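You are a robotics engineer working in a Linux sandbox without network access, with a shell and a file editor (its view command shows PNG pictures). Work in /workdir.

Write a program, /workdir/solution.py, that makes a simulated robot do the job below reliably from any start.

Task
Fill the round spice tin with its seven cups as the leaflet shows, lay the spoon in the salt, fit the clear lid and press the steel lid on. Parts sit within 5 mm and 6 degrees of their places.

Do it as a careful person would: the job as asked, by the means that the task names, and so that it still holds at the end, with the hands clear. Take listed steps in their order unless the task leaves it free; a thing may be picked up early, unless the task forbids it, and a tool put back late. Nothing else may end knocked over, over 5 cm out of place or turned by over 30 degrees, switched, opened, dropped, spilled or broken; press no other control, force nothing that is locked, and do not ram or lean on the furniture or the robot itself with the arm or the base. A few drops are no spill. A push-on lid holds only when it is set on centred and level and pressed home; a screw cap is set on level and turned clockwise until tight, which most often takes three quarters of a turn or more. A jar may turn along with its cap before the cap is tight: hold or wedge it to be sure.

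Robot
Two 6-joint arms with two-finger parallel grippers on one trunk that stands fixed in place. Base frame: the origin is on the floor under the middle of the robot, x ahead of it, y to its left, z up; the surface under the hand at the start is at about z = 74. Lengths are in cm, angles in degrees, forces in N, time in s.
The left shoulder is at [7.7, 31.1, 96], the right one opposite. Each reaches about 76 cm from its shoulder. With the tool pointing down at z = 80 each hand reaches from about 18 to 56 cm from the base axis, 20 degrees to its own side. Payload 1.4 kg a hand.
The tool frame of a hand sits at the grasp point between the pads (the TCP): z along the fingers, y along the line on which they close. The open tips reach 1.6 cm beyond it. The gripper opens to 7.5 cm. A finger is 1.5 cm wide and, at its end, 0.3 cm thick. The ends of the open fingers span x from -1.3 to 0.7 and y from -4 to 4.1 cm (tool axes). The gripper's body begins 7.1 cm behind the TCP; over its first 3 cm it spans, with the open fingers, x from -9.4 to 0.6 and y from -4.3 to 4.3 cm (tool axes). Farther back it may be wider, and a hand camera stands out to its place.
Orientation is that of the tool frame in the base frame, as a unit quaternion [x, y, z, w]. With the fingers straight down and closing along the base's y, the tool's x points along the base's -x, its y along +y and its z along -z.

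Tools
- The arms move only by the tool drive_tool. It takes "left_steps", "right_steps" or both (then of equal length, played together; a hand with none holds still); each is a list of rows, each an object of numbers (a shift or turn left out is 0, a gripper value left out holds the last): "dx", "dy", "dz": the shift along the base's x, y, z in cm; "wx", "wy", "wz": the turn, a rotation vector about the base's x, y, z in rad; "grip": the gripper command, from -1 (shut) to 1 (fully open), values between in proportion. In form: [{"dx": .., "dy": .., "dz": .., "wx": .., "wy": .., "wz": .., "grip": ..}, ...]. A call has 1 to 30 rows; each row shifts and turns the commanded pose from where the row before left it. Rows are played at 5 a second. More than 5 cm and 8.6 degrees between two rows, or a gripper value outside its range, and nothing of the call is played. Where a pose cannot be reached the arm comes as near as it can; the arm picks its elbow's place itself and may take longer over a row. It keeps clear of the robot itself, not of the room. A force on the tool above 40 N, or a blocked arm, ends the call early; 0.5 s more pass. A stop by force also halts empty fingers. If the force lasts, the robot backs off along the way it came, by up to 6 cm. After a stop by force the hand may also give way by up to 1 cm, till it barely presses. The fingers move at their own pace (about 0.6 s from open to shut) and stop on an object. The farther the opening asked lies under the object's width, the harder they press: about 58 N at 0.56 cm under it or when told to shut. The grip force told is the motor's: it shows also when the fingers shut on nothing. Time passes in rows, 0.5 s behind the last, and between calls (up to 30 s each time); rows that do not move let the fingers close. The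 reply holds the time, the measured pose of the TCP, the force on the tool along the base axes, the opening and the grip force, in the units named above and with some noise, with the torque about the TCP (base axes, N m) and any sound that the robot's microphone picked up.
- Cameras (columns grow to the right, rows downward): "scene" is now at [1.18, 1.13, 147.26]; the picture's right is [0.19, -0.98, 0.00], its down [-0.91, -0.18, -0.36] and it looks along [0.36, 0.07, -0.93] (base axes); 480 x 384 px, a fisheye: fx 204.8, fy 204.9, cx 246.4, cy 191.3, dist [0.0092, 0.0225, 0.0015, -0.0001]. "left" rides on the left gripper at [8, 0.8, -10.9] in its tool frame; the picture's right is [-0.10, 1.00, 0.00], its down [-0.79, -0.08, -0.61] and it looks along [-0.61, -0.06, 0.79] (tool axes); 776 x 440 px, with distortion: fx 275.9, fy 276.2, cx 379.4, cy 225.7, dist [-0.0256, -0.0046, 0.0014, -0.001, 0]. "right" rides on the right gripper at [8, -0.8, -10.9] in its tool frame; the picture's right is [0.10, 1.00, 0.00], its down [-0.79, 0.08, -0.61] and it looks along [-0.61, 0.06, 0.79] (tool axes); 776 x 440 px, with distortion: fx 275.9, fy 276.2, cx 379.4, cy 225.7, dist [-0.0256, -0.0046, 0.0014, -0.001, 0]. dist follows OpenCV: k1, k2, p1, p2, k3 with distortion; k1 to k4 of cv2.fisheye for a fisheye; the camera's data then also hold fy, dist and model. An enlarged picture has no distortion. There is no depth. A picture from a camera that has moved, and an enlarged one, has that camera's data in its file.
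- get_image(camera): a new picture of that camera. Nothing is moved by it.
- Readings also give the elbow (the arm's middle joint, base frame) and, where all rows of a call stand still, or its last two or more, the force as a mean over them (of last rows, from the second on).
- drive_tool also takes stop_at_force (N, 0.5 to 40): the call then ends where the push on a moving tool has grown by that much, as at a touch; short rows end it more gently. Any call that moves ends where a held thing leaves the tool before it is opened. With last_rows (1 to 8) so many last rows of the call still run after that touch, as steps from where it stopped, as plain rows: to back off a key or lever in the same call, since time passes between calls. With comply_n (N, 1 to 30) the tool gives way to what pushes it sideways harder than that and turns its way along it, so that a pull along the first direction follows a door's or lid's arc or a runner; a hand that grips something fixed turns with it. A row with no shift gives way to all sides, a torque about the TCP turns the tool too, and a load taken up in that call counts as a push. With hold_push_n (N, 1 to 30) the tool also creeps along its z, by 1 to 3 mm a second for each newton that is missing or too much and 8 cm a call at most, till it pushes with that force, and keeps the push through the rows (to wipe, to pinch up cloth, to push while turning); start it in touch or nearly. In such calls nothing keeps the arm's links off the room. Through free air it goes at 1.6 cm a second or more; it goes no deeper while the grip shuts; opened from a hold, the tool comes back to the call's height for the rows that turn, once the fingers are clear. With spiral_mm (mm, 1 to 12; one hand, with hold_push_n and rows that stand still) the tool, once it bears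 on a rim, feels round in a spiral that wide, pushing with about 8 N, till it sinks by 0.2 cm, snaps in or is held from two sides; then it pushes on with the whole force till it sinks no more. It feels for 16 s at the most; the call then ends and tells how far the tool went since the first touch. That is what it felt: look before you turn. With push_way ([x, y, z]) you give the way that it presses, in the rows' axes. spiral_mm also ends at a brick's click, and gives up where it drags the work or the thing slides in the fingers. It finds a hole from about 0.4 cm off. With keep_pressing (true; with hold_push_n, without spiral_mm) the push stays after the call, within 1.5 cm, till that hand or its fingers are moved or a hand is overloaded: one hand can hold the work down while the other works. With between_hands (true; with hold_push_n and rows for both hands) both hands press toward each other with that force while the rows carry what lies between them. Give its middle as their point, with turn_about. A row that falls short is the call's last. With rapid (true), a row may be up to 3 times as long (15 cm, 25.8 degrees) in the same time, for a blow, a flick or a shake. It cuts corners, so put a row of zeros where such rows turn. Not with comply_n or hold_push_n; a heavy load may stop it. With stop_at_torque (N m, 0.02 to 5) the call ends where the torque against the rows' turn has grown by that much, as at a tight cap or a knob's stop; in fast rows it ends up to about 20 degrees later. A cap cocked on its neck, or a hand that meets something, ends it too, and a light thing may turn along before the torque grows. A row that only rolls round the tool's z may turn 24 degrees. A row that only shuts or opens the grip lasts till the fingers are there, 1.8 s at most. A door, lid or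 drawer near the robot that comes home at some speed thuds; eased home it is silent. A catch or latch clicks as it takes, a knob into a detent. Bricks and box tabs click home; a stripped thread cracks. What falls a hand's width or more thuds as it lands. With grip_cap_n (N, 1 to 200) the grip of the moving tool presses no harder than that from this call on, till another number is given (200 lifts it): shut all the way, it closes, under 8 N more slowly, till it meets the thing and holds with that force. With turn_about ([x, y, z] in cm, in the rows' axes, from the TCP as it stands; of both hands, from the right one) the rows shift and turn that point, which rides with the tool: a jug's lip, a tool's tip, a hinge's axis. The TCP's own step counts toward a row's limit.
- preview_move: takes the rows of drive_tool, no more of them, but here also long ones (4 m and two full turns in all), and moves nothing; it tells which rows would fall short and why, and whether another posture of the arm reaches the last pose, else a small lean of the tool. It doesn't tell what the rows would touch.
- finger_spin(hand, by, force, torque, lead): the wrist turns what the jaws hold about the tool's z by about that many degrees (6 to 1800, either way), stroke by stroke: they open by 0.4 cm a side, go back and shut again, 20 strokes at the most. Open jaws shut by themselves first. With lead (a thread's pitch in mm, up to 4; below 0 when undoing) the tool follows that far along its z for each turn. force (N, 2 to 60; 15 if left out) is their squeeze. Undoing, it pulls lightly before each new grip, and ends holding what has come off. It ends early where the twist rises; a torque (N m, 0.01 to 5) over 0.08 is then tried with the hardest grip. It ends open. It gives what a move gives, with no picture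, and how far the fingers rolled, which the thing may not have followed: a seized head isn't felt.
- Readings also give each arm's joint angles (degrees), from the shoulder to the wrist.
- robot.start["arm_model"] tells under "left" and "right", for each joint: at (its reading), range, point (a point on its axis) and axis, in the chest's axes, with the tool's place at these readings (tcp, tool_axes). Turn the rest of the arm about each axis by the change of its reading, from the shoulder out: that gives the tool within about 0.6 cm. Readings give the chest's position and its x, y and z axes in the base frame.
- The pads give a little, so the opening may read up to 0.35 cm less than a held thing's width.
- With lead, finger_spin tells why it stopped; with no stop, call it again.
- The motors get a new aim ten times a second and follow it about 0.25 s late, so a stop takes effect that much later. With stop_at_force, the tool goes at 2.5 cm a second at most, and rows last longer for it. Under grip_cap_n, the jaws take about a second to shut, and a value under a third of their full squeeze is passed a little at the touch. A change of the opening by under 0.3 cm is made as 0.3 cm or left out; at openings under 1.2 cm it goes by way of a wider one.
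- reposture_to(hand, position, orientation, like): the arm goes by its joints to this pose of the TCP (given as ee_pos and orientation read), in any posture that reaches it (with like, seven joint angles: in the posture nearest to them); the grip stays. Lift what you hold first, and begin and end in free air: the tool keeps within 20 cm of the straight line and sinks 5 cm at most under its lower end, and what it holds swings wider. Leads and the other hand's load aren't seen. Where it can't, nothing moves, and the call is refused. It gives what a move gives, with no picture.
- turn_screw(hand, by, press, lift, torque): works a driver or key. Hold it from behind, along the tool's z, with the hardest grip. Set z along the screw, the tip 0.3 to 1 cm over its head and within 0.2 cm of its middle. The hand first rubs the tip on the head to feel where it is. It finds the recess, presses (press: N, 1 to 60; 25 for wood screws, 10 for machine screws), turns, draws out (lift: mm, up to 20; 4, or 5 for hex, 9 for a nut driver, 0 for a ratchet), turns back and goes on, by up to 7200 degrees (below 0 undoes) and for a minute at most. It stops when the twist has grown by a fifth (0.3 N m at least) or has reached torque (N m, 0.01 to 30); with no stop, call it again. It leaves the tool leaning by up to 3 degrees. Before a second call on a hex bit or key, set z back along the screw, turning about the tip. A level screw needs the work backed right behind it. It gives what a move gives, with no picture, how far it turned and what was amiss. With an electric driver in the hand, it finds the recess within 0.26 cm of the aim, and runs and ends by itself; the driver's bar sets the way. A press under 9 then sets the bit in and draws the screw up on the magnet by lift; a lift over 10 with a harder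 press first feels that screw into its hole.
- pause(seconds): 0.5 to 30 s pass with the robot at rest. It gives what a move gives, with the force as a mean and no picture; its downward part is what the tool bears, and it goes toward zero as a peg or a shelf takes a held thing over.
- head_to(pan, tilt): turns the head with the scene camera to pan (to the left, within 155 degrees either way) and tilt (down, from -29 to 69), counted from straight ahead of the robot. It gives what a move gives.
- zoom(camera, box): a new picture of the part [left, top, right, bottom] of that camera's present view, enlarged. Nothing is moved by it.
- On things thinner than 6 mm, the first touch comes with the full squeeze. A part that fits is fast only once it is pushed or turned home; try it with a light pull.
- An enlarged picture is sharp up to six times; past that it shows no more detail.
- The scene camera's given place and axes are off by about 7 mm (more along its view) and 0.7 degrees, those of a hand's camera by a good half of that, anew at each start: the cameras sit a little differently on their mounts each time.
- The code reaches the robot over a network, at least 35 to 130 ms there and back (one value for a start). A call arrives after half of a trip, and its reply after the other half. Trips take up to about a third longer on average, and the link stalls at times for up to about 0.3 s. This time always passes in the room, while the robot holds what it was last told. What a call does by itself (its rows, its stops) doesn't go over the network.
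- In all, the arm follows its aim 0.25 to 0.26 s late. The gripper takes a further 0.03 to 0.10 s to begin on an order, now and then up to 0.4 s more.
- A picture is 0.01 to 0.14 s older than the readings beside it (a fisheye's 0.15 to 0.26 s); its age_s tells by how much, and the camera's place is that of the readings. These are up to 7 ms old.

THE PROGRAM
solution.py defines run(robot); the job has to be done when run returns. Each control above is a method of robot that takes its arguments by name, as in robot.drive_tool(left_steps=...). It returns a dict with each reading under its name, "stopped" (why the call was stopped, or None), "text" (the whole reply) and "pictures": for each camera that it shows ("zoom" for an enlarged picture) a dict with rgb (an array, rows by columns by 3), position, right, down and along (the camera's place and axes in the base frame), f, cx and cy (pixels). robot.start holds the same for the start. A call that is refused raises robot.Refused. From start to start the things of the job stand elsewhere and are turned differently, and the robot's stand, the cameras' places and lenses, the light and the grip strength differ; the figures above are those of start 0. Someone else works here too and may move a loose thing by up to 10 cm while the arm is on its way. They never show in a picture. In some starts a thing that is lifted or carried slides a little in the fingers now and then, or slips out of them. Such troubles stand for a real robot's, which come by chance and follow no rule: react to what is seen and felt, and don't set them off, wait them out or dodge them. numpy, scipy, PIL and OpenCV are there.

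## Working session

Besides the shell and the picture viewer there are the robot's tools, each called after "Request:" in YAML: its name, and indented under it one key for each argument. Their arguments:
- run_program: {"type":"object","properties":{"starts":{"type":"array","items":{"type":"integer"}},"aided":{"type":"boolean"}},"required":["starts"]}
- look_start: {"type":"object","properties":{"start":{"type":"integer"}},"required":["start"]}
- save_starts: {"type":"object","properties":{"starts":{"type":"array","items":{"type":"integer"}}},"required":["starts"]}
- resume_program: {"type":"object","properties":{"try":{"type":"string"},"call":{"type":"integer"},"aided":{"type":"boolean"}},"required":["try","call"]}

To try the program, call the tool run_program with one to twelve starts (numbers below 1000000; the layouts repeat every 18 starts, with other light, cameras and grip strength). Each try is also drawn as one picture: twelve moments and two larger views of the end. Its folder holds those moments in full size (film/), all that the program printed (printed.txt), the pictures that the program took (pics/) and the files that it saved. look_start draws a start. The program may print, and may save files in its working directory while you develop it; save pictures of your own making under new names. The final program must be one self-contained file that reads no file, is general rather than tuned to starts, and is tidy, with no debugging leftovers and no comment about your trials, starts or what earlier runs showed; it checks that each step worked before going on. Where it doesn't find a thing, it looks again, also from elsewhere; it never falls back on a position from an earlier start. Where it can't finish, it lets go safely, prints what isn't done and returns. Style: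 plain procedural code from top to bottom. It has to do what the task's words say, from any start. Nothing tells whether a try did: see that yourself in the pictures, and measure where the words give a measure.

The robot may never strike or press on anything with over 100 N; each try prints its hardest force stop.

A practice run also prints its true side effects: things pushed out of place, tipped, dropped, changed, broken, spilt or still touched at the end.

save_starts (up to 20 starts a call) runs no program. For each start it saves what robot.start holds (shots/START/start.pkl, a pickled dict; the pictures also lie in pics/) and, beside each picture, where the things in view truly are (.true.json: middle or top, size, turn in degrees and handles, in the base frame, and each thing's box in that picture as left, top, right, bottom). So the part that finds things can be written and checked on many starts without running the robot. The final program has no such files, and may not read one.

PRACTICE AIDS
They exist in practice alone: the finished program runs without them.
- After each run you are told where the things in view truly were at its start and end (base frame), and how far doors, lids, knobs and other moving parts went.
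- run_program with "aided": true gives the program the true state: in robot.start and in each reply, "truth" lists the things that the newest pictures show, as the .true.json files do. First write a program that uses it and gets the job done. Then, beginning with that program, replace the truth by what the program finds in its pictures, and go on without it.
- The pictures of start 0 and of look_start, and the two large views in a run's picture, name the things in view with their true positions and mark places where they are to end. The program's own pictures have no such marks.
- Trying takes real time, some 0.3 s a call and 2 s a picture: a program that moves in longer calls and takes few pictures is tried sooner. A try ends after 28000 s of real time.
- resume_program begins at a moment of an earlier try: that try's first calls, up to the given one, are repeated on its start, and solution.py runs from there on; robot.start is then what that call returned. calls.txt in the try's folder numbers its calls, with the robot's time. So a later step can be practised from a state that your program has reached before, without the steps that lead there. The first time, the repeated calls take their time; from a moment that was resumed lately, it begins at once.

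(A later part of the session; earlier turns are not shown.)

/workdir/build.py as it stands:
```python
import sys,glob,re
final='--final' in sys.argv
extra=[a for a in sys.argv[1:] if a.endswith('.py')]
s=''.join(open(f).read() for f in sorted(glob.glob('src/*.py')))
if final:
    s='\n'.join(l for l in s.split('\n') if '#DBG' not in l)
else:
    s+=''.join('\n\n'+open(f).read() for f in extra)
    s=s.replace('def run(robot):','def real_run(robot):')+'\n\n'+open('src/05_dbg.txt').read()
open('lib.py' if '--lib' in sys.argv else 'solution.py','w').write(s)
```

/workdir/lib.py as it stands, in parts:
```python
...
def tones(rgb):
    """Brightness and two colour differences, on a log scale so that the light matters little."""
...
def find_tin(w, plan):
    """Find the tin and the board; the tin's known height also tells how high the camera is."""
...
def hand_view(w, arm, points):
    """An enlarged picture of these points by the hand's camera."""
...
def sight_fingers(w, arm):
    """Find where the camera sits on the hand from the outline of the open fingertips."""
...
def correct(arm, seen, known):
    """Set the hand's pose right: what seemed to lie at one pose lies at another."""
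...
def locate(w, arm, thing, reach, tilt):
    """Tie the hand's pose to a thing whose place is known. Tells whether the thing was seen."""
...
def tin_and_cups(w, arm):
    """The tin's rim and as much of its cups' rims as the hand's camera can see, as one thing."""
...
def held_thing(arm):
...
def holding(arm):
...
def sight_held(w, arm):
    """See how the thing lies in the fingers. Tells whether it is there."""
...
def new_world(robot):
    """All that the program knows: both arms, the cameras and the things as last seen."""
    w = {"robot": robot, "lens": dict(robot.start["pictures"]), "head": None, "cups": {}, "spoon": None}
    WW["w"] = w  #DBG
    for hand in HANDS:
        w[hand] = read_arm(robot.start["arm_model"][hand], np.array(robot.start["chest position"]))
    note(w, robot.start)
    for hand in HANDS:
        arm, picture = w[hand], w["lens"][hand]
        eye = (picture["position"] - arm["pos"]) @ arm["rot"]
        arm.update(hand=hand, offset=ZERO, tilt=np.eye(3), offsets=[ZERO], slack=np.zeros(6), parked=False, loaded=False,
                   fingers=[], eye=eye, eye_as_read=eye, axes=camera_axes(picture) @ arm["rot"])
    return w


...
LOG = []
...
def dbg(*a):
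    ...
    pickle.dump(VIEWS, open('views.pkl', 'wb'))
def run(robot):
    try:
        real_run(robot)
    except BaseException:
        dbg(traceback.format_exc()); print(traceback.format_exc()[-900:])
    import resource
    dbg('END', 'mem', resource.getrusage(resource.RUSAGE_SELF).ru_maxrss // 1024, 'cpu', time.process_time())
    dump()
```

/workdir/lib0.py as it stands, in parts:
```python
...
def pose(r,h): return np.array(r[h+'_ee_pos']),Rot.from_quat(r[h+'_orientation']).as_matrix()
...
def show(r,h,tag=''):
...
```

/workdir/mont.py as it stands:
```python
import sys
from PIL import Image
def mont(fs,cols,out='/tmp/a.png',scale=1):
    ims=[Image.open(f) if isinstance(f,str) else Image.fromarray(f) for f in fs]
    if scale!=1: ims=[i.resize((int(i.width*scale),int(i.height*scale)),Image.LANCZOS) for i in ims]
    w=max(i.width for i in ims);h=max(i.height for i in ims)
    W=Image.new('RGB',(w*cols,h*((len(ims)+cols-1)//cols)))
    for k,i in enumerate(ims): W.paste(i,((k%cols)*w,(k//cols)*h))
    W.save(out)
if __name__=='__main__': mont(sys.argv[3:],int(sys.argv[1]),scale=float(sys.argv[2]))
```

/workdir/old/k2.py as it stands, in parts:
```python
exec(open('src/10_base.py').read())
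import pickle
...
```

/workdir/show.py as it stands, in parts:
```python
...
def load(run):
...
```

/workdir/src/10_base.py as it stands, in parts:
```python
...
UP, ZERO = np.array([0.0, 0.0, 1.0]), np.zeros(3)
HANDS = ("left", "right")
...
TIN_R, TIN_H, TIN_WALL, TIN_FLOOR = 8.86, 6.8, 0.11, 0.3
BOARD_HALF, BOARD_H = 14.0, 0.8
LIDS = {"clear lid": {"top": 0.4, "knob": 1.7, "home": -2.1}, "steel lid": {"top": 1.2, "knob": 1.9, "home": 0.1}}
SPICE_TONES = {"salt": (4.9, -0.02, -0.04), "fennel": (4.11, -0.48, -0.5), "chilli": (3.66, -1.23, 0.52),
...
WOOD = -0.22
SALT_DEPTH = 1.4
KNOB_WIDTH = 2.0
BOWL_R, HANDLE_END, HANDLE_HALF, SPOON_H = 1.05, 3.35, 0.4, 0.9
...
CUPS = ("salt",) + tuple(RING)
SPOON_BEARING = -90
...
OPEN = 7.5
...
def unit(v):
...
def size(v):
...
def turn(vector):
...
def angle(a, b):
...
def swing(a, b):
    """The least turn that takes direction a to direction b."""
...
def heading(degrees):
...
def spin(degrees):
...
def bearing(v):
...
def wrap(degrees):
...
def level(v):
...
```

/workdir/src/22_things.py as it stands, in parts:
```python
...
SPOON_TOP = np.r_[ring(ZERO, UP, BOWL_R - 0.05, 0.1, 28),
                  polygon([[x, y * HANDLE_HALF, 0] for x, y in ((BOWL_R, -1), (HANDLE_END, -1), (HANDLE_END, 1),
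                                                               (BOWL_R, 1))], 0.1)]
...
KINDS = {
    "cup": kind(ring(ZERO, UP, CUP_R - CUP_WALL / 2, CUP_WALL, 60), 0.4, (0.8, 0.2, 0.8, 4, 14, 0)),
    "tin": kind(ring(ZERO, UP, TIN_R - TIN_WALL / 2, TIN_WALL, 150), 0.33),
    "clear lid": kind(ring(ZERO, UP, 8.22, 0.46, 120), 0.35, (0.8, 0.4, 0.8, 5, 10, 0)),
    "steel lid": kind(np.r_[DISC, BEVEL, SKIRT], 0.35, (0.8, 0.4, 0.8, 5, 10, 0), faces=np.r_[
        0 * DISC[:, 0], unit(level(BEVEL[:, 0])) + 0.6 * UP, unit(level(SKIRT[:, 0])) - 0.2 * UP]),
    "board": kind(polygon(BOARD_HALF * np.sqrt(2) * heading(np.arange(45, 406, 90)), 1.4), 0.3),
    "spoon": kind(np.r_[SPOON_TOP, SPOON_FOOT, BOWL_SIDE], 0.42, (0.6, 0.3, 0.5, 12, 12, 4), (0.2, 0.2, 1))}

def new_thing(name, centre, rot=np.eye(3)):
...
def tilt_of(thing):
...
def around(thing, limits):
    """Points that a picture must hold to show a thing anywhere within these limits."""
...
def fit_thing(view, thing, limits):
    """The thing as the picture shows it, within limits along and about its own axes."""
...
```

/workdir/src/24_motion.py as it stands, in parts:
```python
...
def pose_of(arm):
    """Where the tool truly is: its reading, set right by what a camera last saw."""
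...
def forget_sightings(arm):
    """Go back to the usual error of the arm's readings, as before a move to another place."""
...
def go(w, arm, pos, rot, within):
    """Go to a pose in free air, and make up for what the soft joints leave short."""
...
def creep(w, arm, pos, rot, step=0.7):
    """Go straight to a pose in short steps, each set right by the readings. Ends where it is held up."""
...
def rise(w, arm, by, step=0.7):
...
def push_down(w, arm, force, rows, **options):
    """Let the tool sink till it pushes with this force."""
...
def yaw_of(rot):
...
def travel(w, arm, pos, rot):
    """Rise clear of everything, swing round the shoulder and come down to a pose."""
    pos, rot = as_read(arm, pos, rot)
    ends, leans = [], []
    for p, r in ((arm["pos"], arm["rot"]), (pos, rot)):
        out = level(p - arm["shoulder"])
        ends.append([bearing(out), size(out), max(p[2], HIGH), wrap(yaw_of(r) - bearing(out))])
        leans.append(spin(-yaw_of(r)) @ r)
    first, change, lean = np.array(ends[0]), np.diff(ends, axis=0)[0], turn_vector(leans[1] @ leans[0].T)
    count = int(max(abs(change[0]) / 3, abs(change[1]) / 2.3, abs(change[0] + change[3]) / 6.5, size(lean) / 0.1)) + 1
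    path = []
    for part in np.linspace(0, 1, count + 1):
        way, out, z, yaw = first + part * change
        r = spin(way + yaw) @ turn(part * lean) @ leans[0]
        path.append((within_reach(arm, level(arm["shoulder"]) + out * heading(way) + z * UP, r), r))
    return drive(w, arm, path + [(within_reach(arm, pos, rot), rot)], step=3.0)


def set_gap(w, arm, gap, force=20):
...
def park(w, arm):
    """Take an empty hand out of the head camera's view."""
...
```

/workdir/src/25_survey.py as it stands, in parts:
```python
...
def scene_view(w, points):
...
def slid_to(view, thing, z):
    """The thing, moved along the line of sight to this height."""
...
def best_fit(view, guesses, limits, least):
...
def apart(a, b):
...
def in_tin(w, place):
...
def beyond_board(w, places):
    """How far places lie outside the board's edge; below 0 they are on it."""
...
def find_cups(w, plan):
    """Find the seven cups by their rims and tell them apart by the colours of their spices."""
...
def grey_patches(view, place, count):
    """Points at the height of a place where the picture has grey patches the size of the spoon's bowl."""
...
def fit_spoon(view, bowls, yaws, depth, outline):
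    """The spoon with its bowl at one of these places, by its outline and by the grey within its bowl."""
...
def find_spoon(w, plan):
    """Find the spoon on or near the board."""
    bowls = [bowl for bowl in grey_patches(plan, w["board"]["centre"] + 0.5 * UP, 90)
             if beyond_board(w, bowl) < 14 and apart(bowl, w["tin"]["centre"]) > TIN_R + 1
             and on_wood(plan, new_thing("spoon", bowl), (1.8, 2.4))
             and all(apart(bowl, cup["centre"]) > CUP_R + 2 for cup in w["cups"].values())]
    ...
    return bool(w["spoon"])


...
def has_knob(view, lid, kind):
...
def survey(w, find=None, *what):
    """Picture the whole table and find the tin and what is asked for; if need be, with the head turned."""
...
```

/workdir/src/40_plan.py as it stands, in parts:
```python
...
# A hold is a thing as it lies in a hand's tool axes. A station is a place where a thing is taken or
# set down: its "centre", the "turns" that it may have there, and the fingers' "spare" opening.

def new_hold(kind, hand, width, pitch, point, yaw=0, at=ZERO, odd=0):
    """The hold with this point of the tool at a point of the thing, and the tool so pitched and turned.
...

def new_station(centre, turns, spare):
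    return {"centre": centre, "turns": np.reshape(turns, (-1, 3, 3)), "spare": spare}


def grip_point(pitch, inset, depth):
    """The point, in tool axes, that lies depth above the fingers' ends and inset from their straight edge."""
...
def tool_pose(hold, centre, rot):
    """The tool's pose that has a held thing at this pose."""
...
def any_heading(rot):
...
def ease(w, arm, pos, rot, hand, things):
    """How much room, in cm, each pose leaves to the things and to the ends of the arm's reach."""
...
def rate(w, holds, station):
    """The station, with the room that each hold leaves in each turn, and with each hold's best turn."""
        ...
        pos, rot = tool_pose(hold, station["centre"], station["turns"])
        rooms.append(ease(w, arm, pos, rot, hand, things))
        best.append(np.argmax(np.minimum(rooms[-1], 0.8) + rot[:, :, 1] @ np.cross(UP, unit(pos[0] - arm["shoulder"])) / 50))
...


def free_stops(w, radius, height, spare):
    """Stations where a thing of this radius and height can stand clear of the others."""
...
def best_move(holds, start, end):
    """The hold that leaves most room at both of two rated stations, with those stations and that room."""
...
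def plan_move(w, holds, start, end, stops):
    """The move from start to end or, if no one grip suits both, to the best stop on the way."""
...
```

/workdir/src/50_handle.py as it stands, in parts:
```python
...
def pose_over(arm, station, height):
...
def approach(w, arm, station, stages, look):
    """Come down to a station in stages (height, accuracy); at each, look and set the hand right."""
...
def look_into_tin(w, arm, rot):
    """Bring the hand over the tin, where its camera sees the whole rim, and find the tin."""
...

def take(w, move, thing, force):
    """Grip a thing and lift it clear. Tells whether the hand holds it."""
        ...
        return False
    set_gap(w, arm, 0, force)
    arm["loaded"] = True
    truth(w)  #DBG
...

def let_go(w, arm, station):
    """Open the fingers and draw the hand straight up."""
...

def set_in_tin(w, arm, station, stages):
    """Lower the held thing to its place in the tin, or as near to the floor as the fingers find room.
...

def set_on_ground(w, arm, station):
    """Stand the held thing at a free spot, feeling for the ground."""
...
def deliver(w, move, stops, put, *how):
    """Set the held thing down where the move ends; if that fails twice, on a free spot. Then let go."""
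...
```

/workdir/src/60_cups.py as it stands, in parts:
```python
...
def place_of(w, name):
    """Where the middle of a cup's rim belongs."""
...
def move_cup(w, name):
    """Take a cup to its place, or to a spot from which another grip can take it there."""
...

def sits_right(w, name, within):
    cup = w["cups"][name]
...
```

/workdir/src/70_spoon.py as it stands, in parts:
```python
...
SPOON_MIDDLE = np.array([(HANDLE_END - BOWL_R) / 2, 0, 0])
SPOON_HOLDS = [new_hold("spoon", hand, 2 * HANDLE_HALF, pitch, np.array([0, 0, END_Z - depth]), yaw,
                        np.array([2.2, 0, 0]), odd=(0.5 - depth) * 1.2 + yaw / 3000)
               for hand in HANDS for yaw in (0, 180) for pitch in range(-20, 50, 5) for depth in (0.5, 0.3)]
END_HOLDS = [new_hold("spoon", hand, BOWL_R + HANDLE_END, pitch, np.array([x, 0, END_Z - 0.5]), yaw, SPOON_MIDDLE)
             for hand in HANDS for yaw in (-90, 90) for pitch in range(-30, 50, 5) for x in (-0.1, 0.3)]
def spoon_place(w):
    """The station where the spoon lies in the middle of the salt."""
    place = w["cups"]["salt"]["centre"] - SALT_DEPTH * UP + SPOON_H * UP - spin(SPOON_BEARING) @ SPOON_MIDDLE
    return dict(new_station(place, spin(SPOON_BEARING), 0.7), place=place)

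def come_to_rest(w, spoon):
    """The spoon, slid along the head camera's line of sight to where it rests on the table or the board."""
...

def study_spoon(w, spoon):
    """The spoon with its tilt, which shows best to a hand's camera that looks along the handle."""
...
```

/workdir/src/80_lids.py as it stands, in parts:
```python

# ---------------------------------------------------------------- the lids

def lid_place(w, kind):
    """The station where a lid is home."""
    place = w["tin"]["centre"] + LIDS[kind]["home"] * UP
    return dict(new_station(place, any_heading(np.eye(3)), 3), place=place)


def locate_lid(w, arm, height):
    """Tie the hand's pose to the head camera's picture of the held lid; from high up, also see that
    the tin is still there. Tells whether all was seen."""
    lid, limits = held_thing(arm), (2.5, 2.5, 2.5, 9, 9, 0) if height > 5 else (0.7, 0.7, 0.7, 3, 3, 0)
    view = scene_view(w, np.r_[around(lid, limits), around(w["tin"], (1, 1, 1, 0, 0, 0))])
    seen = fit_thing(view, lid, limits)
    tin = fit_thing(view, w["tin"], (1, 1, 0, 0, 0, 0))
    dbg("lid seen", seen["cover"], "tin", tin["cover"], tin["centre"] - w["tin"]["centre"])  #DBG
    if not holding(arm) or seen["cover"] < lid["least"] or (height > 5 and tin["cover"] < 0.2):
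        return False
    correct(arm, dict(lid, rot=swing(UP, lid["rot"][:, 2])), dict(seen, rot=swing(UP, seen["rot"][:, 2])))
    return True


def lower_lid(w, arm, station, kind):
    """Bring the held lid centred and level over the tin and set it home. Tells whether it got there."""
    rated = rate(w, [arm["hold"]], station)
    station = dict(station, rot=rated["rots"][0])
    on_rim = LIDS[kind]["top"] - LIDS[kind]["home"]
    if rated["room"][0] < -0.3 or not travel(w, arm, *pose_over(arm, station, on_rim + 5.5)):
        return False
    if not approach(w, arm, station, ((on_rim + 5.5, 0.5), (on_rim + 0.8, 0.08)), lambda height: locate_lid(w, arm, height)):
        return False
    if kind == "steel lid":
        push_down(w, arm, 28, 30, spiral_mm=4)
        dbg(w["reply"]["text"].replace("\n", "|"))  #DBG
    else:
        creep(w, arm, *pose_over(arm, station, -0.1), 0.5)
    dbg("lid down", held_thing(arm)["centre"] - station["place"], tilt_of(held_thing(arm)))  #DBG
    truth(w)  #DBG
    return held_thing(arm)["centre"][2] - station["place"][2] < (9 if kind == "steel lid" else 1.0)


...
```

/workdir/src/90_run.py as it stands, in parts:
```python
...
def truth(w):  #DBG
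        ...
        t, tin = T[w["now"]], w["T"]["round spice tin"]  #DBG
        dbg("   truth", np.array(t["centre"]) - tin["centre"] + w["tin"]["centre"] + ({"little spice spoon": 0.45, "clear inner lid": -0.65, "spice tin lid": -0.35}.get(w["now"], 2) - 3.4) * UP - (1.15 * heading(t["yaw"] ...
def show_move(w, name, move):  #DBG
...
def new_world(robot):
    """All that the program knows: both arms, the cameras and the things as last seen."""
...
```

View /tmp/a.png

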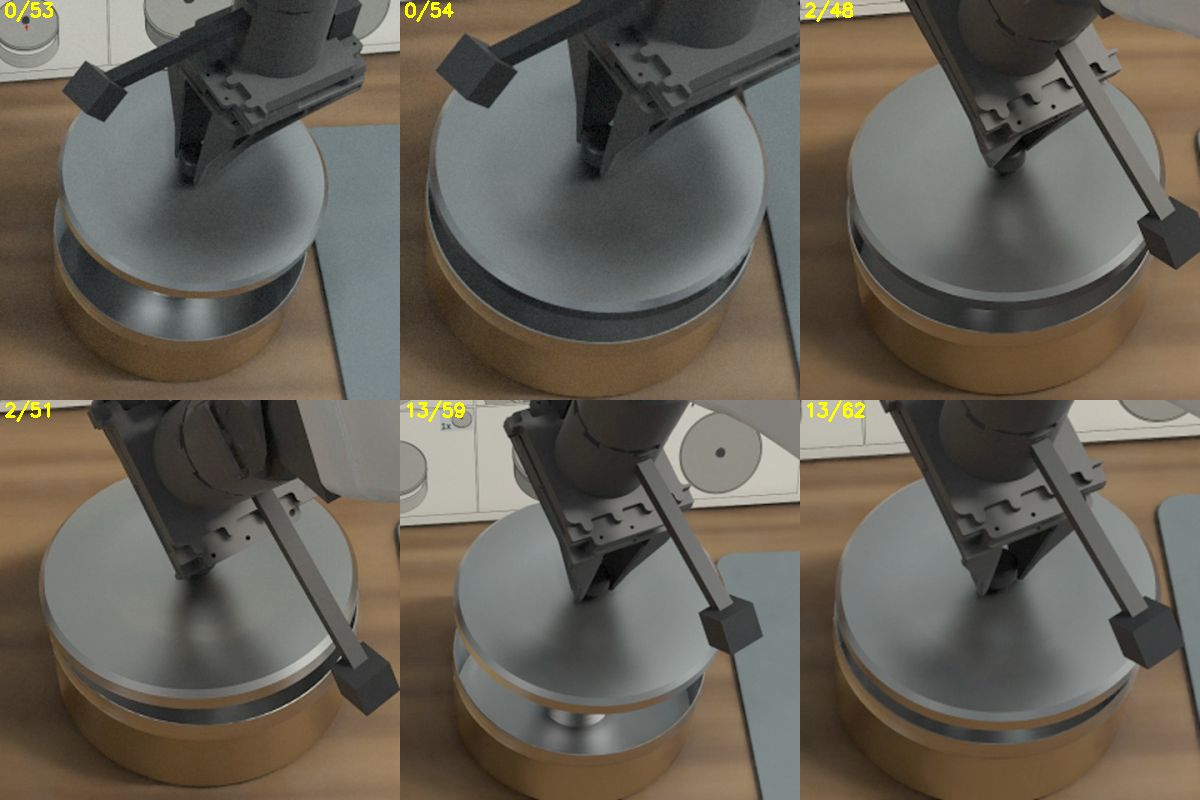

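```bash
cd /workdir && cp -r src old/src_v3 && python3 - <<'E'
import re
def sub(f,a,b):
    s=open(f).read(); assert s.count(a)==1,(f,a,s.count(a)); open(f,'w').write(s.replace(a,b))
sub('src/10_base.py','"steel lid": {"top": 1.2, "knob": 1.9, "home": 0.1}}','"steel lid": {"top": 1.35, "knob": 1.75, "home": 0.45}}')
sub('src/10_base.py','SALT_DEPTH = 1.4','SALT_DEPTH = 1.85')
sub('src/22_things.py','0.42, (0.6, 0.3, 0.5, 12, 12, 4)','0.45, (0.6, 0.15, 0.4, 10, 12, 0)')
sub('src/25_survey.py','''             if beyond_board(w, bowl) < 14 and apart(bowl, w["tin"]["centre"]) > TIN_R + 1
''','''             if TIN_R + 1 < apart(bowl, w["tin"]["centre"]) and (beyond_board(w, bowl) < 14
                                                                or apart(bowl, w["tin"]["centre"]) < 24)
''')
sub('src/25_survey.py','"""Find the spoon on or near the board."""','"""Find the spoon on the board or on the table round the board and the tin."""')
sub('src/40_plan.py','''def new_station(centre, turns, spare):
    return {"centre": centre, "turns": np.reshape(turns, (-1, 3, 3)), "spare": spare}''','''def new_station(centre, turns, spare, widest=OPEN):
    return {"centre": centre, "turns": np.reshape(turns, (-1, 3, 3)), "spare": spare, "widest": widest}''')
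sub('src/40_plan.py','''the "turns" that it may have there, and the fingers' "spare" opening.''','''the "turns" that it may have there, the fingers' "spare" opening and the
# "widest" hold that it admits. A station in or on the tin also has the thing's final "place".''')
sub('src/40_plan.py','rooms.append(ease(w, arm, pos, rot, hand, things))','rooms.append(ease(w, arm, pos, rot, hand, things) - 9 * (hold["width"] > station["widest"]))')
sub('src/50_handle.py','''    set_gap(w, arm, 0, force)
''','''    arm["hold"] = dict(arm["hold"], centre=arm["hold"]["centre"] + (pos - pose_of(arm)[0]) @ rot * [1, 0, 1])
    set_gap(w, arm, 0, force)
''')
s=open('src/50_handle.py').read()
a=s.index('def set_in_tin'); b=s.index('def set_on_ground')
s=s[:a]+'''def set_in_tin(w, arm, station, stages, lead=ZERO):
    """Lower the held thing to its place in the tin, or as near to the floor as the fingers find room.
    It comes down from a point that lies lead beside the place. Tells whether it got there."""
    def look(height):
        return locate(w, arm, tin_and_cups(w, arm), 0.8, 4) and (height == stages[-1][0] or sight_held(w, arm))

    if not (look_into_tin(w, arm, pose_over(arm, station, 0)[1]) and sight_held(w, arm)):
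        return False
    for short in np.arange(-0.05, 0.8, 0.1):
        rated = rate(w, [arm["hold"]], dict(station, centre=station["place"] + short * UP))
        if rated["room"][0] > 0.18:
            break
    station = dict(station, centre=station["place"], rot=rated["rots"][0])
    dbg("room now", rated["room"][0], "short", short, bearing(station["rot"][:, 0]))  #DBG
    if rated["room"][0] < -0.3 or not approach(w, arm, dict(station, centre=station["place"] + lead), stages, look):
        return False
    pos, rot = pose_over(arm, station, short)
    creep(w, arm, pos, rot, 0.5)
    dbg("down", pose_of(arm)[0] - pos, "est", held_thing(arm)["centre"])  #DBG
    truth(w)  #DBG
    return pose_of(arm)[0][2] - pos[2] < 0.7


'''+s[b:]
open('src/50_handle.py','w').write(s)
s=open('src/60_cups.py').read()
a=s.index('def sits_right')
s=s[:a]+'''def sits_right(w, name):
    cup = w["cups"][name]
    return apart(cup["centre"], place_of(w, name)) < 0.55 and tilt_of(cup) < 6


def fill_tin(w):
    """Put the cups in, in the leaflet's order, looking over all of them after each move."""
    moves = dict.fromkeys(CUPS, 0)
    survey(w, lambda w, plan: find_cups(w, plan) and find_spoon(w, plan))
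    while len(w["cups"]) == len(CUPS):
        dbg("SURVEY", w["tin"]["centre"], "%.2f" % w["tin"]["cover"], *["%s %s %.2f" % (n[:3], (c["centre"] - place_of(w, n))[:2], c.get("cover", 0)) for n, c in w["cups"].items() if in_tin(w, c["centre"])])  #DBG
        astray = [name for name in CUPS if not sits_right(w, name)]
        if not astray:
            return True
        moves[astray[0]] += 1
        if moves[astray[0]] > 6:
            break
        move_cup(w, astray[0])
        survey(w, find_cups)
    return False
'''
open('src/60_cups.py','w').write(s)

s=open('src/70_spoon.py').read()
s=s.replace('''    return dict(new_station(place, spin(SPOON_BEARING), 0.7), place=place)''','''    return dict(new_station(place, spin(SPOON_BEARING), 0.7, widest=1), place=place)''')
a=s.index('def study_spoon')
s=s[:a]+'''def spoon_viewpoints(w, spoon):
    """Up to four (arm, position, turn) from which a hand's camera sees the spoon, each from another side.
    Those that look along the handle come first."""
    looks, offs = [hold for hold in SPOON_HOLDS[::2] if 14 < angle(hold["rot"][2], -UP) < 41], np.arange(-80, 81, 20)
    station = new_station(spoon["centre"] + 5.5 * UP, [spin(bearing(spoon["rot"][:, 0]) + off) for off in offs], 6)
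    rooms, chosen = rate(w, looks, station)["rooms"], []
    scores = np.minimum(rooms, 0.3) - np.abs(offs) / 150 - [[abs(look["rot"][0, 2] + 0.5) / 2] for look in looks]
    for k, j in zip(*np.unravel_index(np.argsort(-scores, axis=None), scores.shape)):
        pos, rot = tool_pose(looks[k], station["centre"], station["turns"][j])
        if rooms[k, j] > 0 and all(angle(rot[:, 1], other[:, 1]) > 35 for _, _, other in chosen):
            chosen.append((w[looks[k]["hand"]], pos, rot))
    return chosen[:4]


def study_spoon(w, spoon):
    """The spoon with its tilt, which only a hand's camera can tell; None if that doesn't find it."""
    yaw = bearing(spoon["rot"][:, 0])
    for arm, pos, rot in spoon_viewpoints(w, spoon):
        dbg("study", arm["hand"], wrap(yaw_of(rot) - yaw), angle(rot[:, 2], -UP))  #DBG
        if not travel(w, arm, pos, rot):
            return None
        if len(arm["fingers"]) < 4:
            sight_fingers(w, arm)
        view = hand_view(w, arm, around(spoon, (3, 3, 2, 0, 0, 0)))
        bowls = [bowl for bowl in grey_patches(view, spoon["centre"], 8) if apart(bowl, spoon["centre"]) < 4]
        seen = fit_spoon(view, bowls[:2], (yaw - 12, yaw + 12), 1.8, KINDS["spoon"]["outline"])
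        if seen:
            spoon = come_to_rest(w, dict(seen, centre=spoon["centre"]))
            correct(arm, seen, spoon)
            dbg("spoon", spoon["centre"] + spoon["rot"] @ (SPOON_MIDDLE - 0.45 * UP), "yaw", bearing(spoon["rot"][:, 0]), "pitch/roll", np.degrees(np.arcsin(spoon["rot"][2, :2])))  #DBG
            return spoon
    return None


def move_spoon(w):
    """Take the spoon to the salt, or first lay it where another grip can take it there."""
    spoon, w["spoon"] = w["spoon"], None
    inside = in_tin(w, spoon["centre"])
    spoon = spoon if inside else study_spoon(w, spoon)
    if not spoon:
        return
    stops = free_stops(w, HANDLE_END, SPOON_H, 1.6)
    start = new_station(spoon["centre"], spoon["rot"], 0.9 if inside else 1.8, widest=1 if inside else OPEN)
    move = plan_move(w, SPOON_HOLDS + END_HOLDS * (tilt_of(spoon) > 15), start, spoon_place(w), stops)
    show_move(w, "little spice spoon", move)  #DBG
    if take(w, move, spoon, 15):
        deliver(w, move, stops, set_in_tin, ((4.8, 0.15), (2.4, 0.1)), -0.3 * heading(SPOON_BEARING))
    else:
        let_go(w, w[move["hold"]["hand"]], start)


def find_spoon_again(w, plan):
    """Find the spoon in the salt, lying flat or caught on the rim by either end, or else outside the tin."""
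    if not find_cups(w, plan):
        return False
    salt = w["cups"]["salt"]["centre"] + (SPOON_H - SALT_DEPTH) * UP
    guesses = [dict(new_thing("spoon", salt + lift * UP - (SPOON_MIDDLE[0] - out) * heading(yaw),
                              spin(yaw) @ turn([0, pitch, 0])), outline=SPOON_TOP)
               for yaw in range(0, 360, 30) for pitch, lift, out in ((0, 0, 0), (-0.5, 0.2, 0.5), (0.45, 1.5, -0.9))]
    w["spoon"] = best_fit(plan, guesses, (0.6, 0.7, 0.1, 5, 6, 18), 0.0)
    dbg("in salt?", w["spoon"]["cover"], w["spoon"]["centre"] - spoon_place(w)["place"], bearing(w["spoon"]["rot"][:, 0]), tilt_of(w["spoon"]))  #DBG
    w["spoon"]["outline"] = KINDS["spoon"]["outline"]
    return w["spoon"]["cover"] > 0.68 or find_spoon(w, plan)


def spoon_lies_right(w):
    spoon = w["spoon"]
    return (apart(spoon["centre"], spoon_place(w)["place"]) < 0.5 and tilt_of(spoon) < 12
            and abs(wrap(bearing(spoon["rot"][:, 0]) - SPOON_BEARING)) < 5.5)


def lay_spoon(w):
    """Lay the spoon in the salt, looking after each move."""
    for moves in range(8):
        if not survey(w, find_spoon_again):
            break
        if spoon_lies_right(w):
            return True
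        if moves < 7:
            move_spoon(w)
    return False
'''
open('src/70_spoon.py','w').write(s)

open('src/80_lids.py','w').write('''

# ---------------------------------------------------------------- the lids

def lid_place(w, kind):
    """The station where a lid rests in or on the tin."""
    place = w["tin"]["centre"] + LIDS[kind]["home"] * UP
    return dict(new_station(place, any_heading(np.eye(3)), 2), place=place)


def fit_at_any_depth(view, thing, reach, tilt, least):
    """The thing as the head camera shows it, sought at several depths along the line of sight."""
    guesses = [slid_to(view, thing, thing["centre"][2] + rise) for rise in np.linspace(-reach, reach, int(4 * reach) + 1)]
    best = best_fit(view, guesses, (reach, reach, 0.3, tilt, tilt, 0), 0)
    return best and best_fit(view, [slid_to(view, best, best["centre"][2] + rise) for rise in (-0.5, 0, 0.5)],
                             (0.5, 0.5, 0.3, 2, 2, 0), least)


def locate_lid(w, arm, high):
    """Tie the hand's pose to the head camera's picture of the held lid, which hides the tin from the
    hand's camera; from high up, also see that the tin is still there. Tells whether all was seen."""
    lid, (reach, tilt) = held_thing(arm), (2, 9) if high else (0.5, 3)
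    view = scene_view(w, np.r_[around(lid, (reach + 0.5,) * 3 + (0, 0, 0)), around(w["tin"], (1, 1, 1, 0, 0, 0))])
    seen = fit_at_any_depth(view, lid, reach, tilt, 0.55)
    tin = fit_thing(view, w["tin"], (1, 1, 0, 0, 0, 0))
    dbg("lid seen", seen and seen["cover"], "tin", tin["cover"], tin["centre"] - w["tin"]["centre"])  #DBG
    if not (holding(arm) and seen) or high and (tin["cover"] < 0.25 or apart(tin["centre"], w["tin"]["centre"]) > 0.3):
        return False
    correct(arm, dict(lid, rot=swing(UP, lid["rot"][:, 2])), dict(seen, rot=swing(UP, seen["rot"][:, 2])))
    return True


def set_on_rim(w, arm, station):
    """Bring the held steel lid centred and level over the tin and lower it onto the rim. If its skirt
    catches, draw it toward the side that stands high. Tells whether it went on."""
    rated = rate(w, [arm["hold"]], station)
    station = dict(station, rot=rated["rots"][0])
    if rated["room"][0] < -0.3 or not (travel(w, arm, *pose_over(arm, station, 6.5)) and sight_held(w, arm)):
        return False
    if not approach(w, arm, station, ((6.5, 0.4), (3.3, 0.08)), lambda height: locate_lid(w, arm, height > 5)):
        return False
    go(w, arm, *pose_over(arm, station, 1.6), 0.08)
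    for _ in range(4):
        creep(w, arm, *pose_over(arm, station, -0.1), 0.45)
        if not sight_held(w, arm):
            break
        lid = held_thing(arm)
        dbg("lid down", lid["centre"] - station["place"], np.degrees(lid["rot"][:2, 2]), w["reply"][arm["hand"] + "_ft_force"])  #DBG
        truth(w)  #DBG
        if lid["centre"][2] - station["place"][2] + 9 * size(level(lid["rot"][:, 2])) < 0.55:
            return True
        station["centre"] = station["centre"] - 0.2 * unit(level(lid["rot"][:, 2]))
    return False


def lid_on_tin(w, kind):
    """The lid as the head camera shows it on the tin, or None."""
    for hand in HANDS:
        park(w, w[hand])
    lid = new_thing(kind, lid_place(w, kind)["place"])
    view = scene_view(w, around(lid, (4, 4, 3, 0, 0, 0)))
    lid = (best_fit(view, [lid], (0.6, 0.6, 0.3, 2, 2, 0), 0.6)
           or fit_at_any_depth(view, dict(lid, centre=lid["centre"] + UP), 2.5, 12, 0.5))
    dbg("ON TIN", *([lid["cover"], lid["centre"] - lid_place(w, kind)["place"], tilt_of(lid), has_knob(view, lid, kind)] if lid else []))  #DBG
    return lid if lid and has_knob(view, lid, kind) else None


def lid_holds(kind):
    return [new_hold(kind, hand, KNOB_WIDTH, pitch, grip_point(pitch, 0.7, 1.1), at=LIDS[kind]["knob"] * UP,
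                     odd=pitch / 200) for hand in HANDS for pitch in range(0, 45, 5)]


def fit_lid(w, kind, put, *how):
    """Take a lid by its knob and put it on, till it is seen to lie centred and level."""
    lid = None
    for _ in range(5):
        if not lid and not survey(w, find_lid, kind):
            return False
        lid = lid or w[kind]
        move = plan_move(w, lid_holds(kind), new_station(lid["centre"], any_heading(lid["rot"]), 3), lid_place(w, kind), [])
        show_move(w, {"clear lid": "clear inner lid", "steel lid": "spice tin lid"}[kind], move)  #DBG
        if take(w, move, lid, 45):
            deliver(w, move, [], put, *how)
        else:
            let_go(w, w[move["hold"]["hand"]], move["start"])
        w[kind] = lid = lid_on_tin(w, kind)
        if lid and size(lid["centre"] - lid_place(w, kind)["place"]) < 0.6 and tilt_of(lid) < 2:
            return True
    return False


def press_lid(w):
    """Press the steel lid home with a fingertip on either side of its knob."""
    lid, holds = w["steel lid"], lid_holds("steel lid")
    station = rate(w, holds, new_station(lid["centre"], any_heading(np.eye(3)), 1.5))
    move = best_move(holds, station, station)
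    arm = w[move["hold"]["hand"]]
    show_move(w, "spice tin lid", move)  #DBG
    if not reach_for(w, move, lid):
        return False
    for force in (3, 30, 30, 3):  #DBG
        push_down(w, arm, force, 25)  #DBG
        dbg("PRESS", force, pose_of(arm)[0] - lid["centre"], angle(arm["rot"][:, 2], -UP), w["reply"][arm["hand"] + "_ft_force"], w["reply"].get("sound"), [l for l in w["reply"]["text"].split("\\n") if not l.startswith(("left_", "right_", "chest", "head", "time"))])  #DBG
        truth(w)  #DBG
    let_go(w, arm, station)
    lid_on_tin(w, "steel lid")
    return True
''')
s=open('src/50_handle.py').read()
a=s.index('def take('); b=s.index('def let_go')
s=s[:a]+'''def lies_inside(w, thing):
    return in_tin(w, thing["centre"]) and thing["centre"][2] < w["tin"]["centre"][2] - 0.5


def reach_for(w, move, thing):
    """Bring the open fingers to either side of a thing. Tells whether they got there."""
    station, arm, inside = move["start"], w[move["hold"]["hand"]], lies_inside(w, thing)
    arm["hold"] = move["hold"]
    pos, rot = pose_over(arm, station, 0)
    if not (look_into_tin(w, arm, rot) if inside else travel(w, arm, pos + 7 * UP, rot)):
        return False
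    if len(arm["fingers"]) < 4 and arm["gap"] > OPEN - 0.3:
        sight_fingers(w, arm)
    if not (inside or locate(w, arm, thing, 3.5, 9)):
        return False
    set_gap(w, arm, arm["hold"]["width"] + station["spare"])
    if not approach(w, arm, station, ((4.4, 0.1), (1.7, 0.1)) if inside else ((3.5, 0.3), (1.6, 0.12)),
                    lambda height: locate(w, arm, tin_and_cups(w, arm) if inside else thing, 0.8, 4)):
        return False
    arm["offsets"].append(arm["offset"])
    creep(w, arm, pos, rot)
    miss = (pos - pose_of(arm)[0]) @ rot
    arm["hold"] = dict(arm["hold"], centre=arm["hold"]["centre"] + miss * [1, 0, 1])
    return size(miss) < 0.6


def take(w, move, thing, force):
    """Grip a thing and lift it clear. Tells whether the hand holds it."""
    arm, inside = w[move["hold"]["hand"]], lies_inside(w, thing)
    if not reach_for(w, move, thing):
        return False
    set_gap(w, arm, 0, force)
    arm["loaded"] = True
    truth(w)  #DBG
    if not (holding(arm) and rise(w, arm, 1.4) and rise(w, arm, 6 if inside else 3, 1.5)):
        return False
    truth(w)  #DBG
    if not inside:
        forget_sightings(arm)
    return sight_held(w, arm)


'''+s[b:]
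open('src/50_handle.py','w').write(s)
sub('src/24_motion.py','''    """Rise clear of everything, swing round the shoulder and come down to a pose."""
''','''    """Rise clear of everything, swing round the shoulder and come down to a pose."""
    arm["parked"] = None
    for hand in HANDS:
        park(w, w[hand])
''') if False else None
s=open('src/90_run.py').read()
s=s.replace('"spice tin lid": -0.35','"spice tin lid": -0.25')
s+='''

def run(robot):
    w = new_world(robot)
    steps = [("the cups in the tin", fill_tin),
             ("the spoon in the salt", lay_spoon),
             ("the clear lid fitted", lambda w: fit_lid(w, "clear lid", set_in_tin, ((6.5, 0.2), (3.3, 0.1)))),
             ("the steel lid set on", lambda w: fit_lid(w, "steel lid", set_on_rim)),
             ("the steel lid pressed home", press_lid)]
    while steps and steps[0][1](w):
        steps.pop(0)
    for hand in HANDS:
        park(w, w[hand])
    print("Not done: " + ", ".join(name for name, _ in steps) if steps else "Done.")
'''
open('src/90_run.py','w').write(s)
E
grep -n "park(" src/*.py
```

```text
src/24_motion.py:131:def park(w, arm):
src/25_survey.py:202:        park(w, w[hand])
src/80_lids.py:59:        park(w, w[hand])
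src/90_run.py:39:        park(w, w[hand])
```

```bash
cd /workdir && python3 - <<'E'
def sub(f,a,b):
    s=open(f).read(); assert s.count(a)==1,(f,a,s.count(a)); open(f,'w').write(s.replace(a,b))
sub('src/90_run.py','''    for hand in HANDS:
        arm, picture = w[hand], w["lens"][hand]''','''    for hand, other in zip(HANDS, HANDS[::-1]):
        arm, picture = w[hand], w["lens"][hand]''')
sub('src/90_run.py','arm.update(hand=hand, offset','arm.update(hand=hand, other=other, offset')
sub('src/50_handle.py','''    pos, rot = pose_over(arm, station, 0)
    if not (look_into_tin''','''    pos, rot = pose_over(arm, station, 0)
    park(w, w[arm["other"]])
    if not (look_into_tin''')
sub('src/70_spoon.py','''        if not travel(w, arm, pos, rot):
            return None''','''        park(w, w[arm["other"]])
        if not travel(w, arm, pos, rot):
            return None''')
E
python3 build.py --lib && cat > t18.py <<'E'
from lib import *
import pickle,time
from multiprocessing import Pool
ROT={2:(6,-56),6:(-8,54),9:(9,-27),13:(9,-5)}
def nm(m): h=m['hold']; return '%s%s y%d p%d z%.1f %.2f'%(h['hand'][0],'E' if h['width']>2 else '',round(yaw_of(h['rot'].T)),round(np.degrees(np.arcsin(-h['rot'][0,2]))),(h['centre']+h['rot']@[2.2,0,0])[2],m['room'])
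def job(a):
    s,w=a
    t=w['T']['little spice spoon']; p,r=ROT.get(s%18,(0,0)); t0=time.time()
    w['cups']={n:new_thing('cup',place_of(w,n)) for n in CUPS}
    sp=dict(w['spoon'],rot=spin(t['yaw'])@turn([0,-np.radians(p),0])@turn([np.radians(r),0,0])); w['spoon']=None
    sp=come_to_rest(w,sp); o=[' '.join('%s%d/%d'%(a['hand'][0],round(wrap(yaw_of(r)-t['yaw'])),round(angle(r[:,2],-UP))) for a,p,r in spoon_viewpoints(w,sp))]
    for k in range(3):
        stops=free_stops(w,HANDLE_END,SPOON_H,1.6)
        m=plan_move(w,SPOON_HOLDS+END_HOLDS*(tilt_of(sp)>15),new_station(sp['centre'],sp['rot'],1.8),spoon_place(w),stops)
        o.append(nm(m))
        if 'place' in m['end']:
            o.append(str([round(float(rate(w,[m['hold']],dict(m['end'],centre=m['end']['place']+z*UP))['room'][0]),2) for z in (.2,.4)])); break
        sp=new_thing('spoon',m['end']['centre'],m['end']['rot'])
    return ' '.join(map(str,(s,t['tilt'],' > '.join(o),'%.0fs'%(time.time()-t0))))
print('\n'.join(Pool(2).map(job,sorted(pickle.load(open('/tmp/worlds.pkl','rb')),key=lambda a:a[0]%18))))
E
OMP_NUM_THREADS=1 python3 t18.py
```

```text
0 0 r0/30 r180/30 l-140/30 r-40/30 > r y-180 p-5 z1.1 0.46 > [0.47, 0.47] 0s
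1 0 l0/30 r-180/30 l40/30 l140/30 > r y-180 p10 z1.1 0.27 > [0.29, 0.31] 0s
20 59 l-180/30 l140/30 l-140/30 r-60/35 > lE y90 p45 z1.1 0.58 > l y0 p45 z1.1 0.33 > [0.33, 0.33] 8s
2 59 l-180/30 l140/30 l-140/30 r-60/35 > lE y90 p45 z1.1 0.53 > l y0 p45 z1.1 0.30 > [0.3, 0.29] 8s
3 0 l0/30 r-180/30 l40/30 r140/30 > l y0 p30 z1.1 0.31 > [0.31, 0.31] 0s
4 14 l0/30 r-180/30 l40/30 l140/30 > r y-180 p0 z1.1 0.40 > [0.4, 0.44] 0s
5 0 l0/30 l40/30 l-40/30 l-80/30 > l y0 p20 z1.1 0.52 > r y-180 p5 z1.1 0.34 > [0.34, 0.33] 4s
24 55 l0/30 l-40/30 r40/30 r120/30 > rE y90 p-30 z1.1 0.32 > r y-180 p-5 z1.1 0.46 > [0.47, 0.47] 9s
6 55 l0/30 r-40/30 r40/30 r120/30 > rE y90 p-30 z1.1 0.40 > r y-180 p-5 z1.1 0.46 > [0.47, 0.47] 9s
7 0 r-180/30 l20/30 r-140/30 l140/30 > r y-180 p0 z1.1 0.40 > [0.4, 0.44] 0s
9 31 l0/30 l-160/30 r-40/30 r40/30 > rE y90 p30 z1.1 0.60 > r y-180 p5 z1.1 0.34 > [0.34, 0.39] 10s
10 15 r0/30 l-180/30 l140/30 r-140/30 > r y-180 p-5 z1.1 0.46 > [0.47, 0.47] 0s
11 0 l-180/30 l0/25 l140/30 r-140/30 > l y0 p25 z1.1 0.28 > [0.3, 0.31] 0s
12 0 r-180/30 r-20/30 l140/30 r-140/30 > r y0 p-5 z1.1 0.01 > [0.01, 0.01] 3s
13 12 l0/30 l-160/30 r-40/30 r40/30 > l y-180 p10 z1.1 0.36 > r y-180 p10 z1.1 0.21 > [0.2, 0.19] 4s
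14 0 l0/30 r-180/30 l-40/30 l40/30 > r y-180 p0 z1.1 0.40 > [0.4, 0.44] 0s
15 13 l0/30 r-180/30 l-40/30 l40/30 > l y0 p45 z1.1 0.33 > [0.33, 0.33] 0s
16 0 l-180/30 r0/30 r-40/30 l-140/30 > l y0 p-5 z1.1 0.59 > r y-180 p0 z1.1 0.40 > [0.4, 0.44] 4s
17 0 l0/30 r-180/30 l140/30 l40/30 > r y-180 p-5 z1.1 0.46 > [0.47, 0.47] 0s
```

```bash
cd /workdir && grep -H "in salt" runs/017_start{0,13,2}/log.txt | cut -c1-100; cat > t22.py <<'E'
import show,numpy as np,cv2,re,sys,time,pickle,lib
from lib import *
from multiprocessing import Pool
class R: pass
def job(a):
    run,s,k=a
    r=R(); r.start=pickle.load(open(f'shots/{s%18}/start.pkl','rb')); w=new_world(r)
    v=show.load('%s_start%d'%(run,s))[k-1]; v['tones']=cv2.GaussianBlur(tones(v['rgb']),(0,0),0.7); v['edges']=None
    t0=time.time(); find_tin(w,v); ok=find_spoon_again(w,v); sp=w['spoon']
    return '%d %d %s | %s %s %.0fs'%(s,k,lib.LOG[-1][12:],ok,sp and ('%.2f %s %.0f'%(sp['cover'],sp['centre'],bearing(sp['rot'][:,0])),spoon_lies_right(w)),time.time()-t0)
J=[]
for s in (0,2,13,6):
    for l in open('runs/017_start%d/log.txt'%s):
        if 'in salt' in l: J.append(('017',s,int(re.search(r' v(\d+)',l).group(1))))
print('\n'.join(Pool(2).map(job,J[:12])))
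E
OMP_NUM_THREADS=1 python3 t22.py
```

```text
runs/017_start0/log.txt: 113.0 v22  in salt? 0.42 [ 1.91 -0.94  0.1 ] -131.53
runs/017_start0/log.txt: 244.3 v44  in salt? 0.76 [-0.44  0.28 -0.06] -86.42
runs/017_start13/log.txt: 118.0 v23  in salt? 0.46 [ 0.78 -2.84  0.07] 77.71
runs/017_start13/log.txt: 234.2 v32  in salt? 0.47 [ 0.78 -2.85  0.05] 78.43
runs/017_start13/log.txt: 338.8 v50  in salt? 0.65 [-0.28 -0.66  0.02] -72.60
runs/017_start13/log.txt: 338.8 v51  in salt? 0.64 [-0.28 -0.65  0.02] -72.09
runs/017_start13/log.txt: 338.8 v52  in salt? 0.59 [-0.33 -0.7   0.  ] -70.19
runs/017_start2/log.txt: 117.2 v22  in salt? 0.45 [ 1.88 -0.93  0.04] -129.53
runs/017_start2/log.txt: 236.9 v39  in salt? 0.81 [ 0.4  -0.04 -0.01] -97.61
0 22 in salt? 0.55 [-2.09 -3.06  1.79] 10.72 23.03 | True ('0.91 [29.53  3.   75.28] 146', False) 14s
0 44 in salt? 0.75 [-0.21  0.22 -0.01] -86.99 5.34 | True ('0.75 [ 44.11 -11.03  77.34] -87', True) 5s
2 22 in salt? 0.49 [ 0.62 -3.07  1.39] 69.92 22.63 | True ('0.82 [41.41 11.52 75.36] 155', False) 15s
2 39 in salt? 0.81 [ 0.74 -0.05 -0.02] -95.94 2.93 | True ('0.81 [55.14 -0.71 77.33] -96', False) 5s
13 23 in salt? 0.51 [-1.9  -3.27  1.78] 13.39 28.32 | True ('0.96 [39.76  0.82 75.33] 43', False) 15s
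13 32 in salt? 0.51 [-1.9  -3.25  1.79] 12.98 27.99 | True ('0.94 [ 37.14 -10.9   75.33] -179', False) 15s
13 50 in salt? 0.85 [-0.02 -1.19  0.54] -92.65 25.33 | True ('0.85 [ 53.68 -12.98  77.89] -93', False) 5s
13 51 in salt? 0.85 [ 0.   -1.22  0.5 ] -92.98 24.96 | True ('0.85 [ 53.89 -13.1   77.85] -93', False) 6s
13 52 in salt? 0.85 [-0.   -1.22  0.5 ] -93.36 24.97 | True ('0.85 [ 53.52 -12.8   77.85] -93', False) 6s
6 17 in salt? 0.59 [ 1.37 -2.06 -0.08] -158.00 25.00 | True ('0.70 [42.1  -7.03 75.31] -0', False) 14s
6 20 in salt? 0.58 [ 1.33 -2.05 -0.08] -160.36 24.83 | True ('0.71 [42.08 -7.05 75.32] -0', False) 15s
6 23 in salt? 0.53 [ 0.77 -2.52  1.18] 69.23 22.84 | True ('0.73 [42.15 -7.06 75.28] 0', False) 16s
```

```bash
cd /workdir && python3 - <<'E'
import pickle
s=pickle.load(open('shots/0/start.pkl','rb'))
import numpy as np, json
m=json.loads(json.dumps(s['arm_model'],default=lambda a:np.asarray(a).tolist()))
t=open('src/05_dbg.txt').read()
t=t.replace('''def run(robot):
    try:
''','''MODEL = %r
class Patched:
    def __init__(self, robot):
        self.r = robot
        pics = {}
        for c in ("scene", "left", "right"):
            reply = robot.get_image(camera=c); pics[c] = reply["pictures"][c]
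        self.start = dict(robot.start, **robot.pause(seconds=0.5))
        self.start.update(arm_model=MODEL, pictures=pics)
    def __getattr__(self, k): return getattr(self.r, k)
def run(robot):
    try:
        if "arm_model" not in robot.start or len(robot.start.get("pictures", {})) < 3: robot = Patched(robot)
''' % m)
open('src/05_dbg.txt','w').write(t)
E
python3 build.py && python3 -m pyflakes solution.py 2>&1 | head; python3 -c "import ast;ast.parse(open('/workdir/solution.py').read())"
```

```text
python3.13: No module named pyflakes
```

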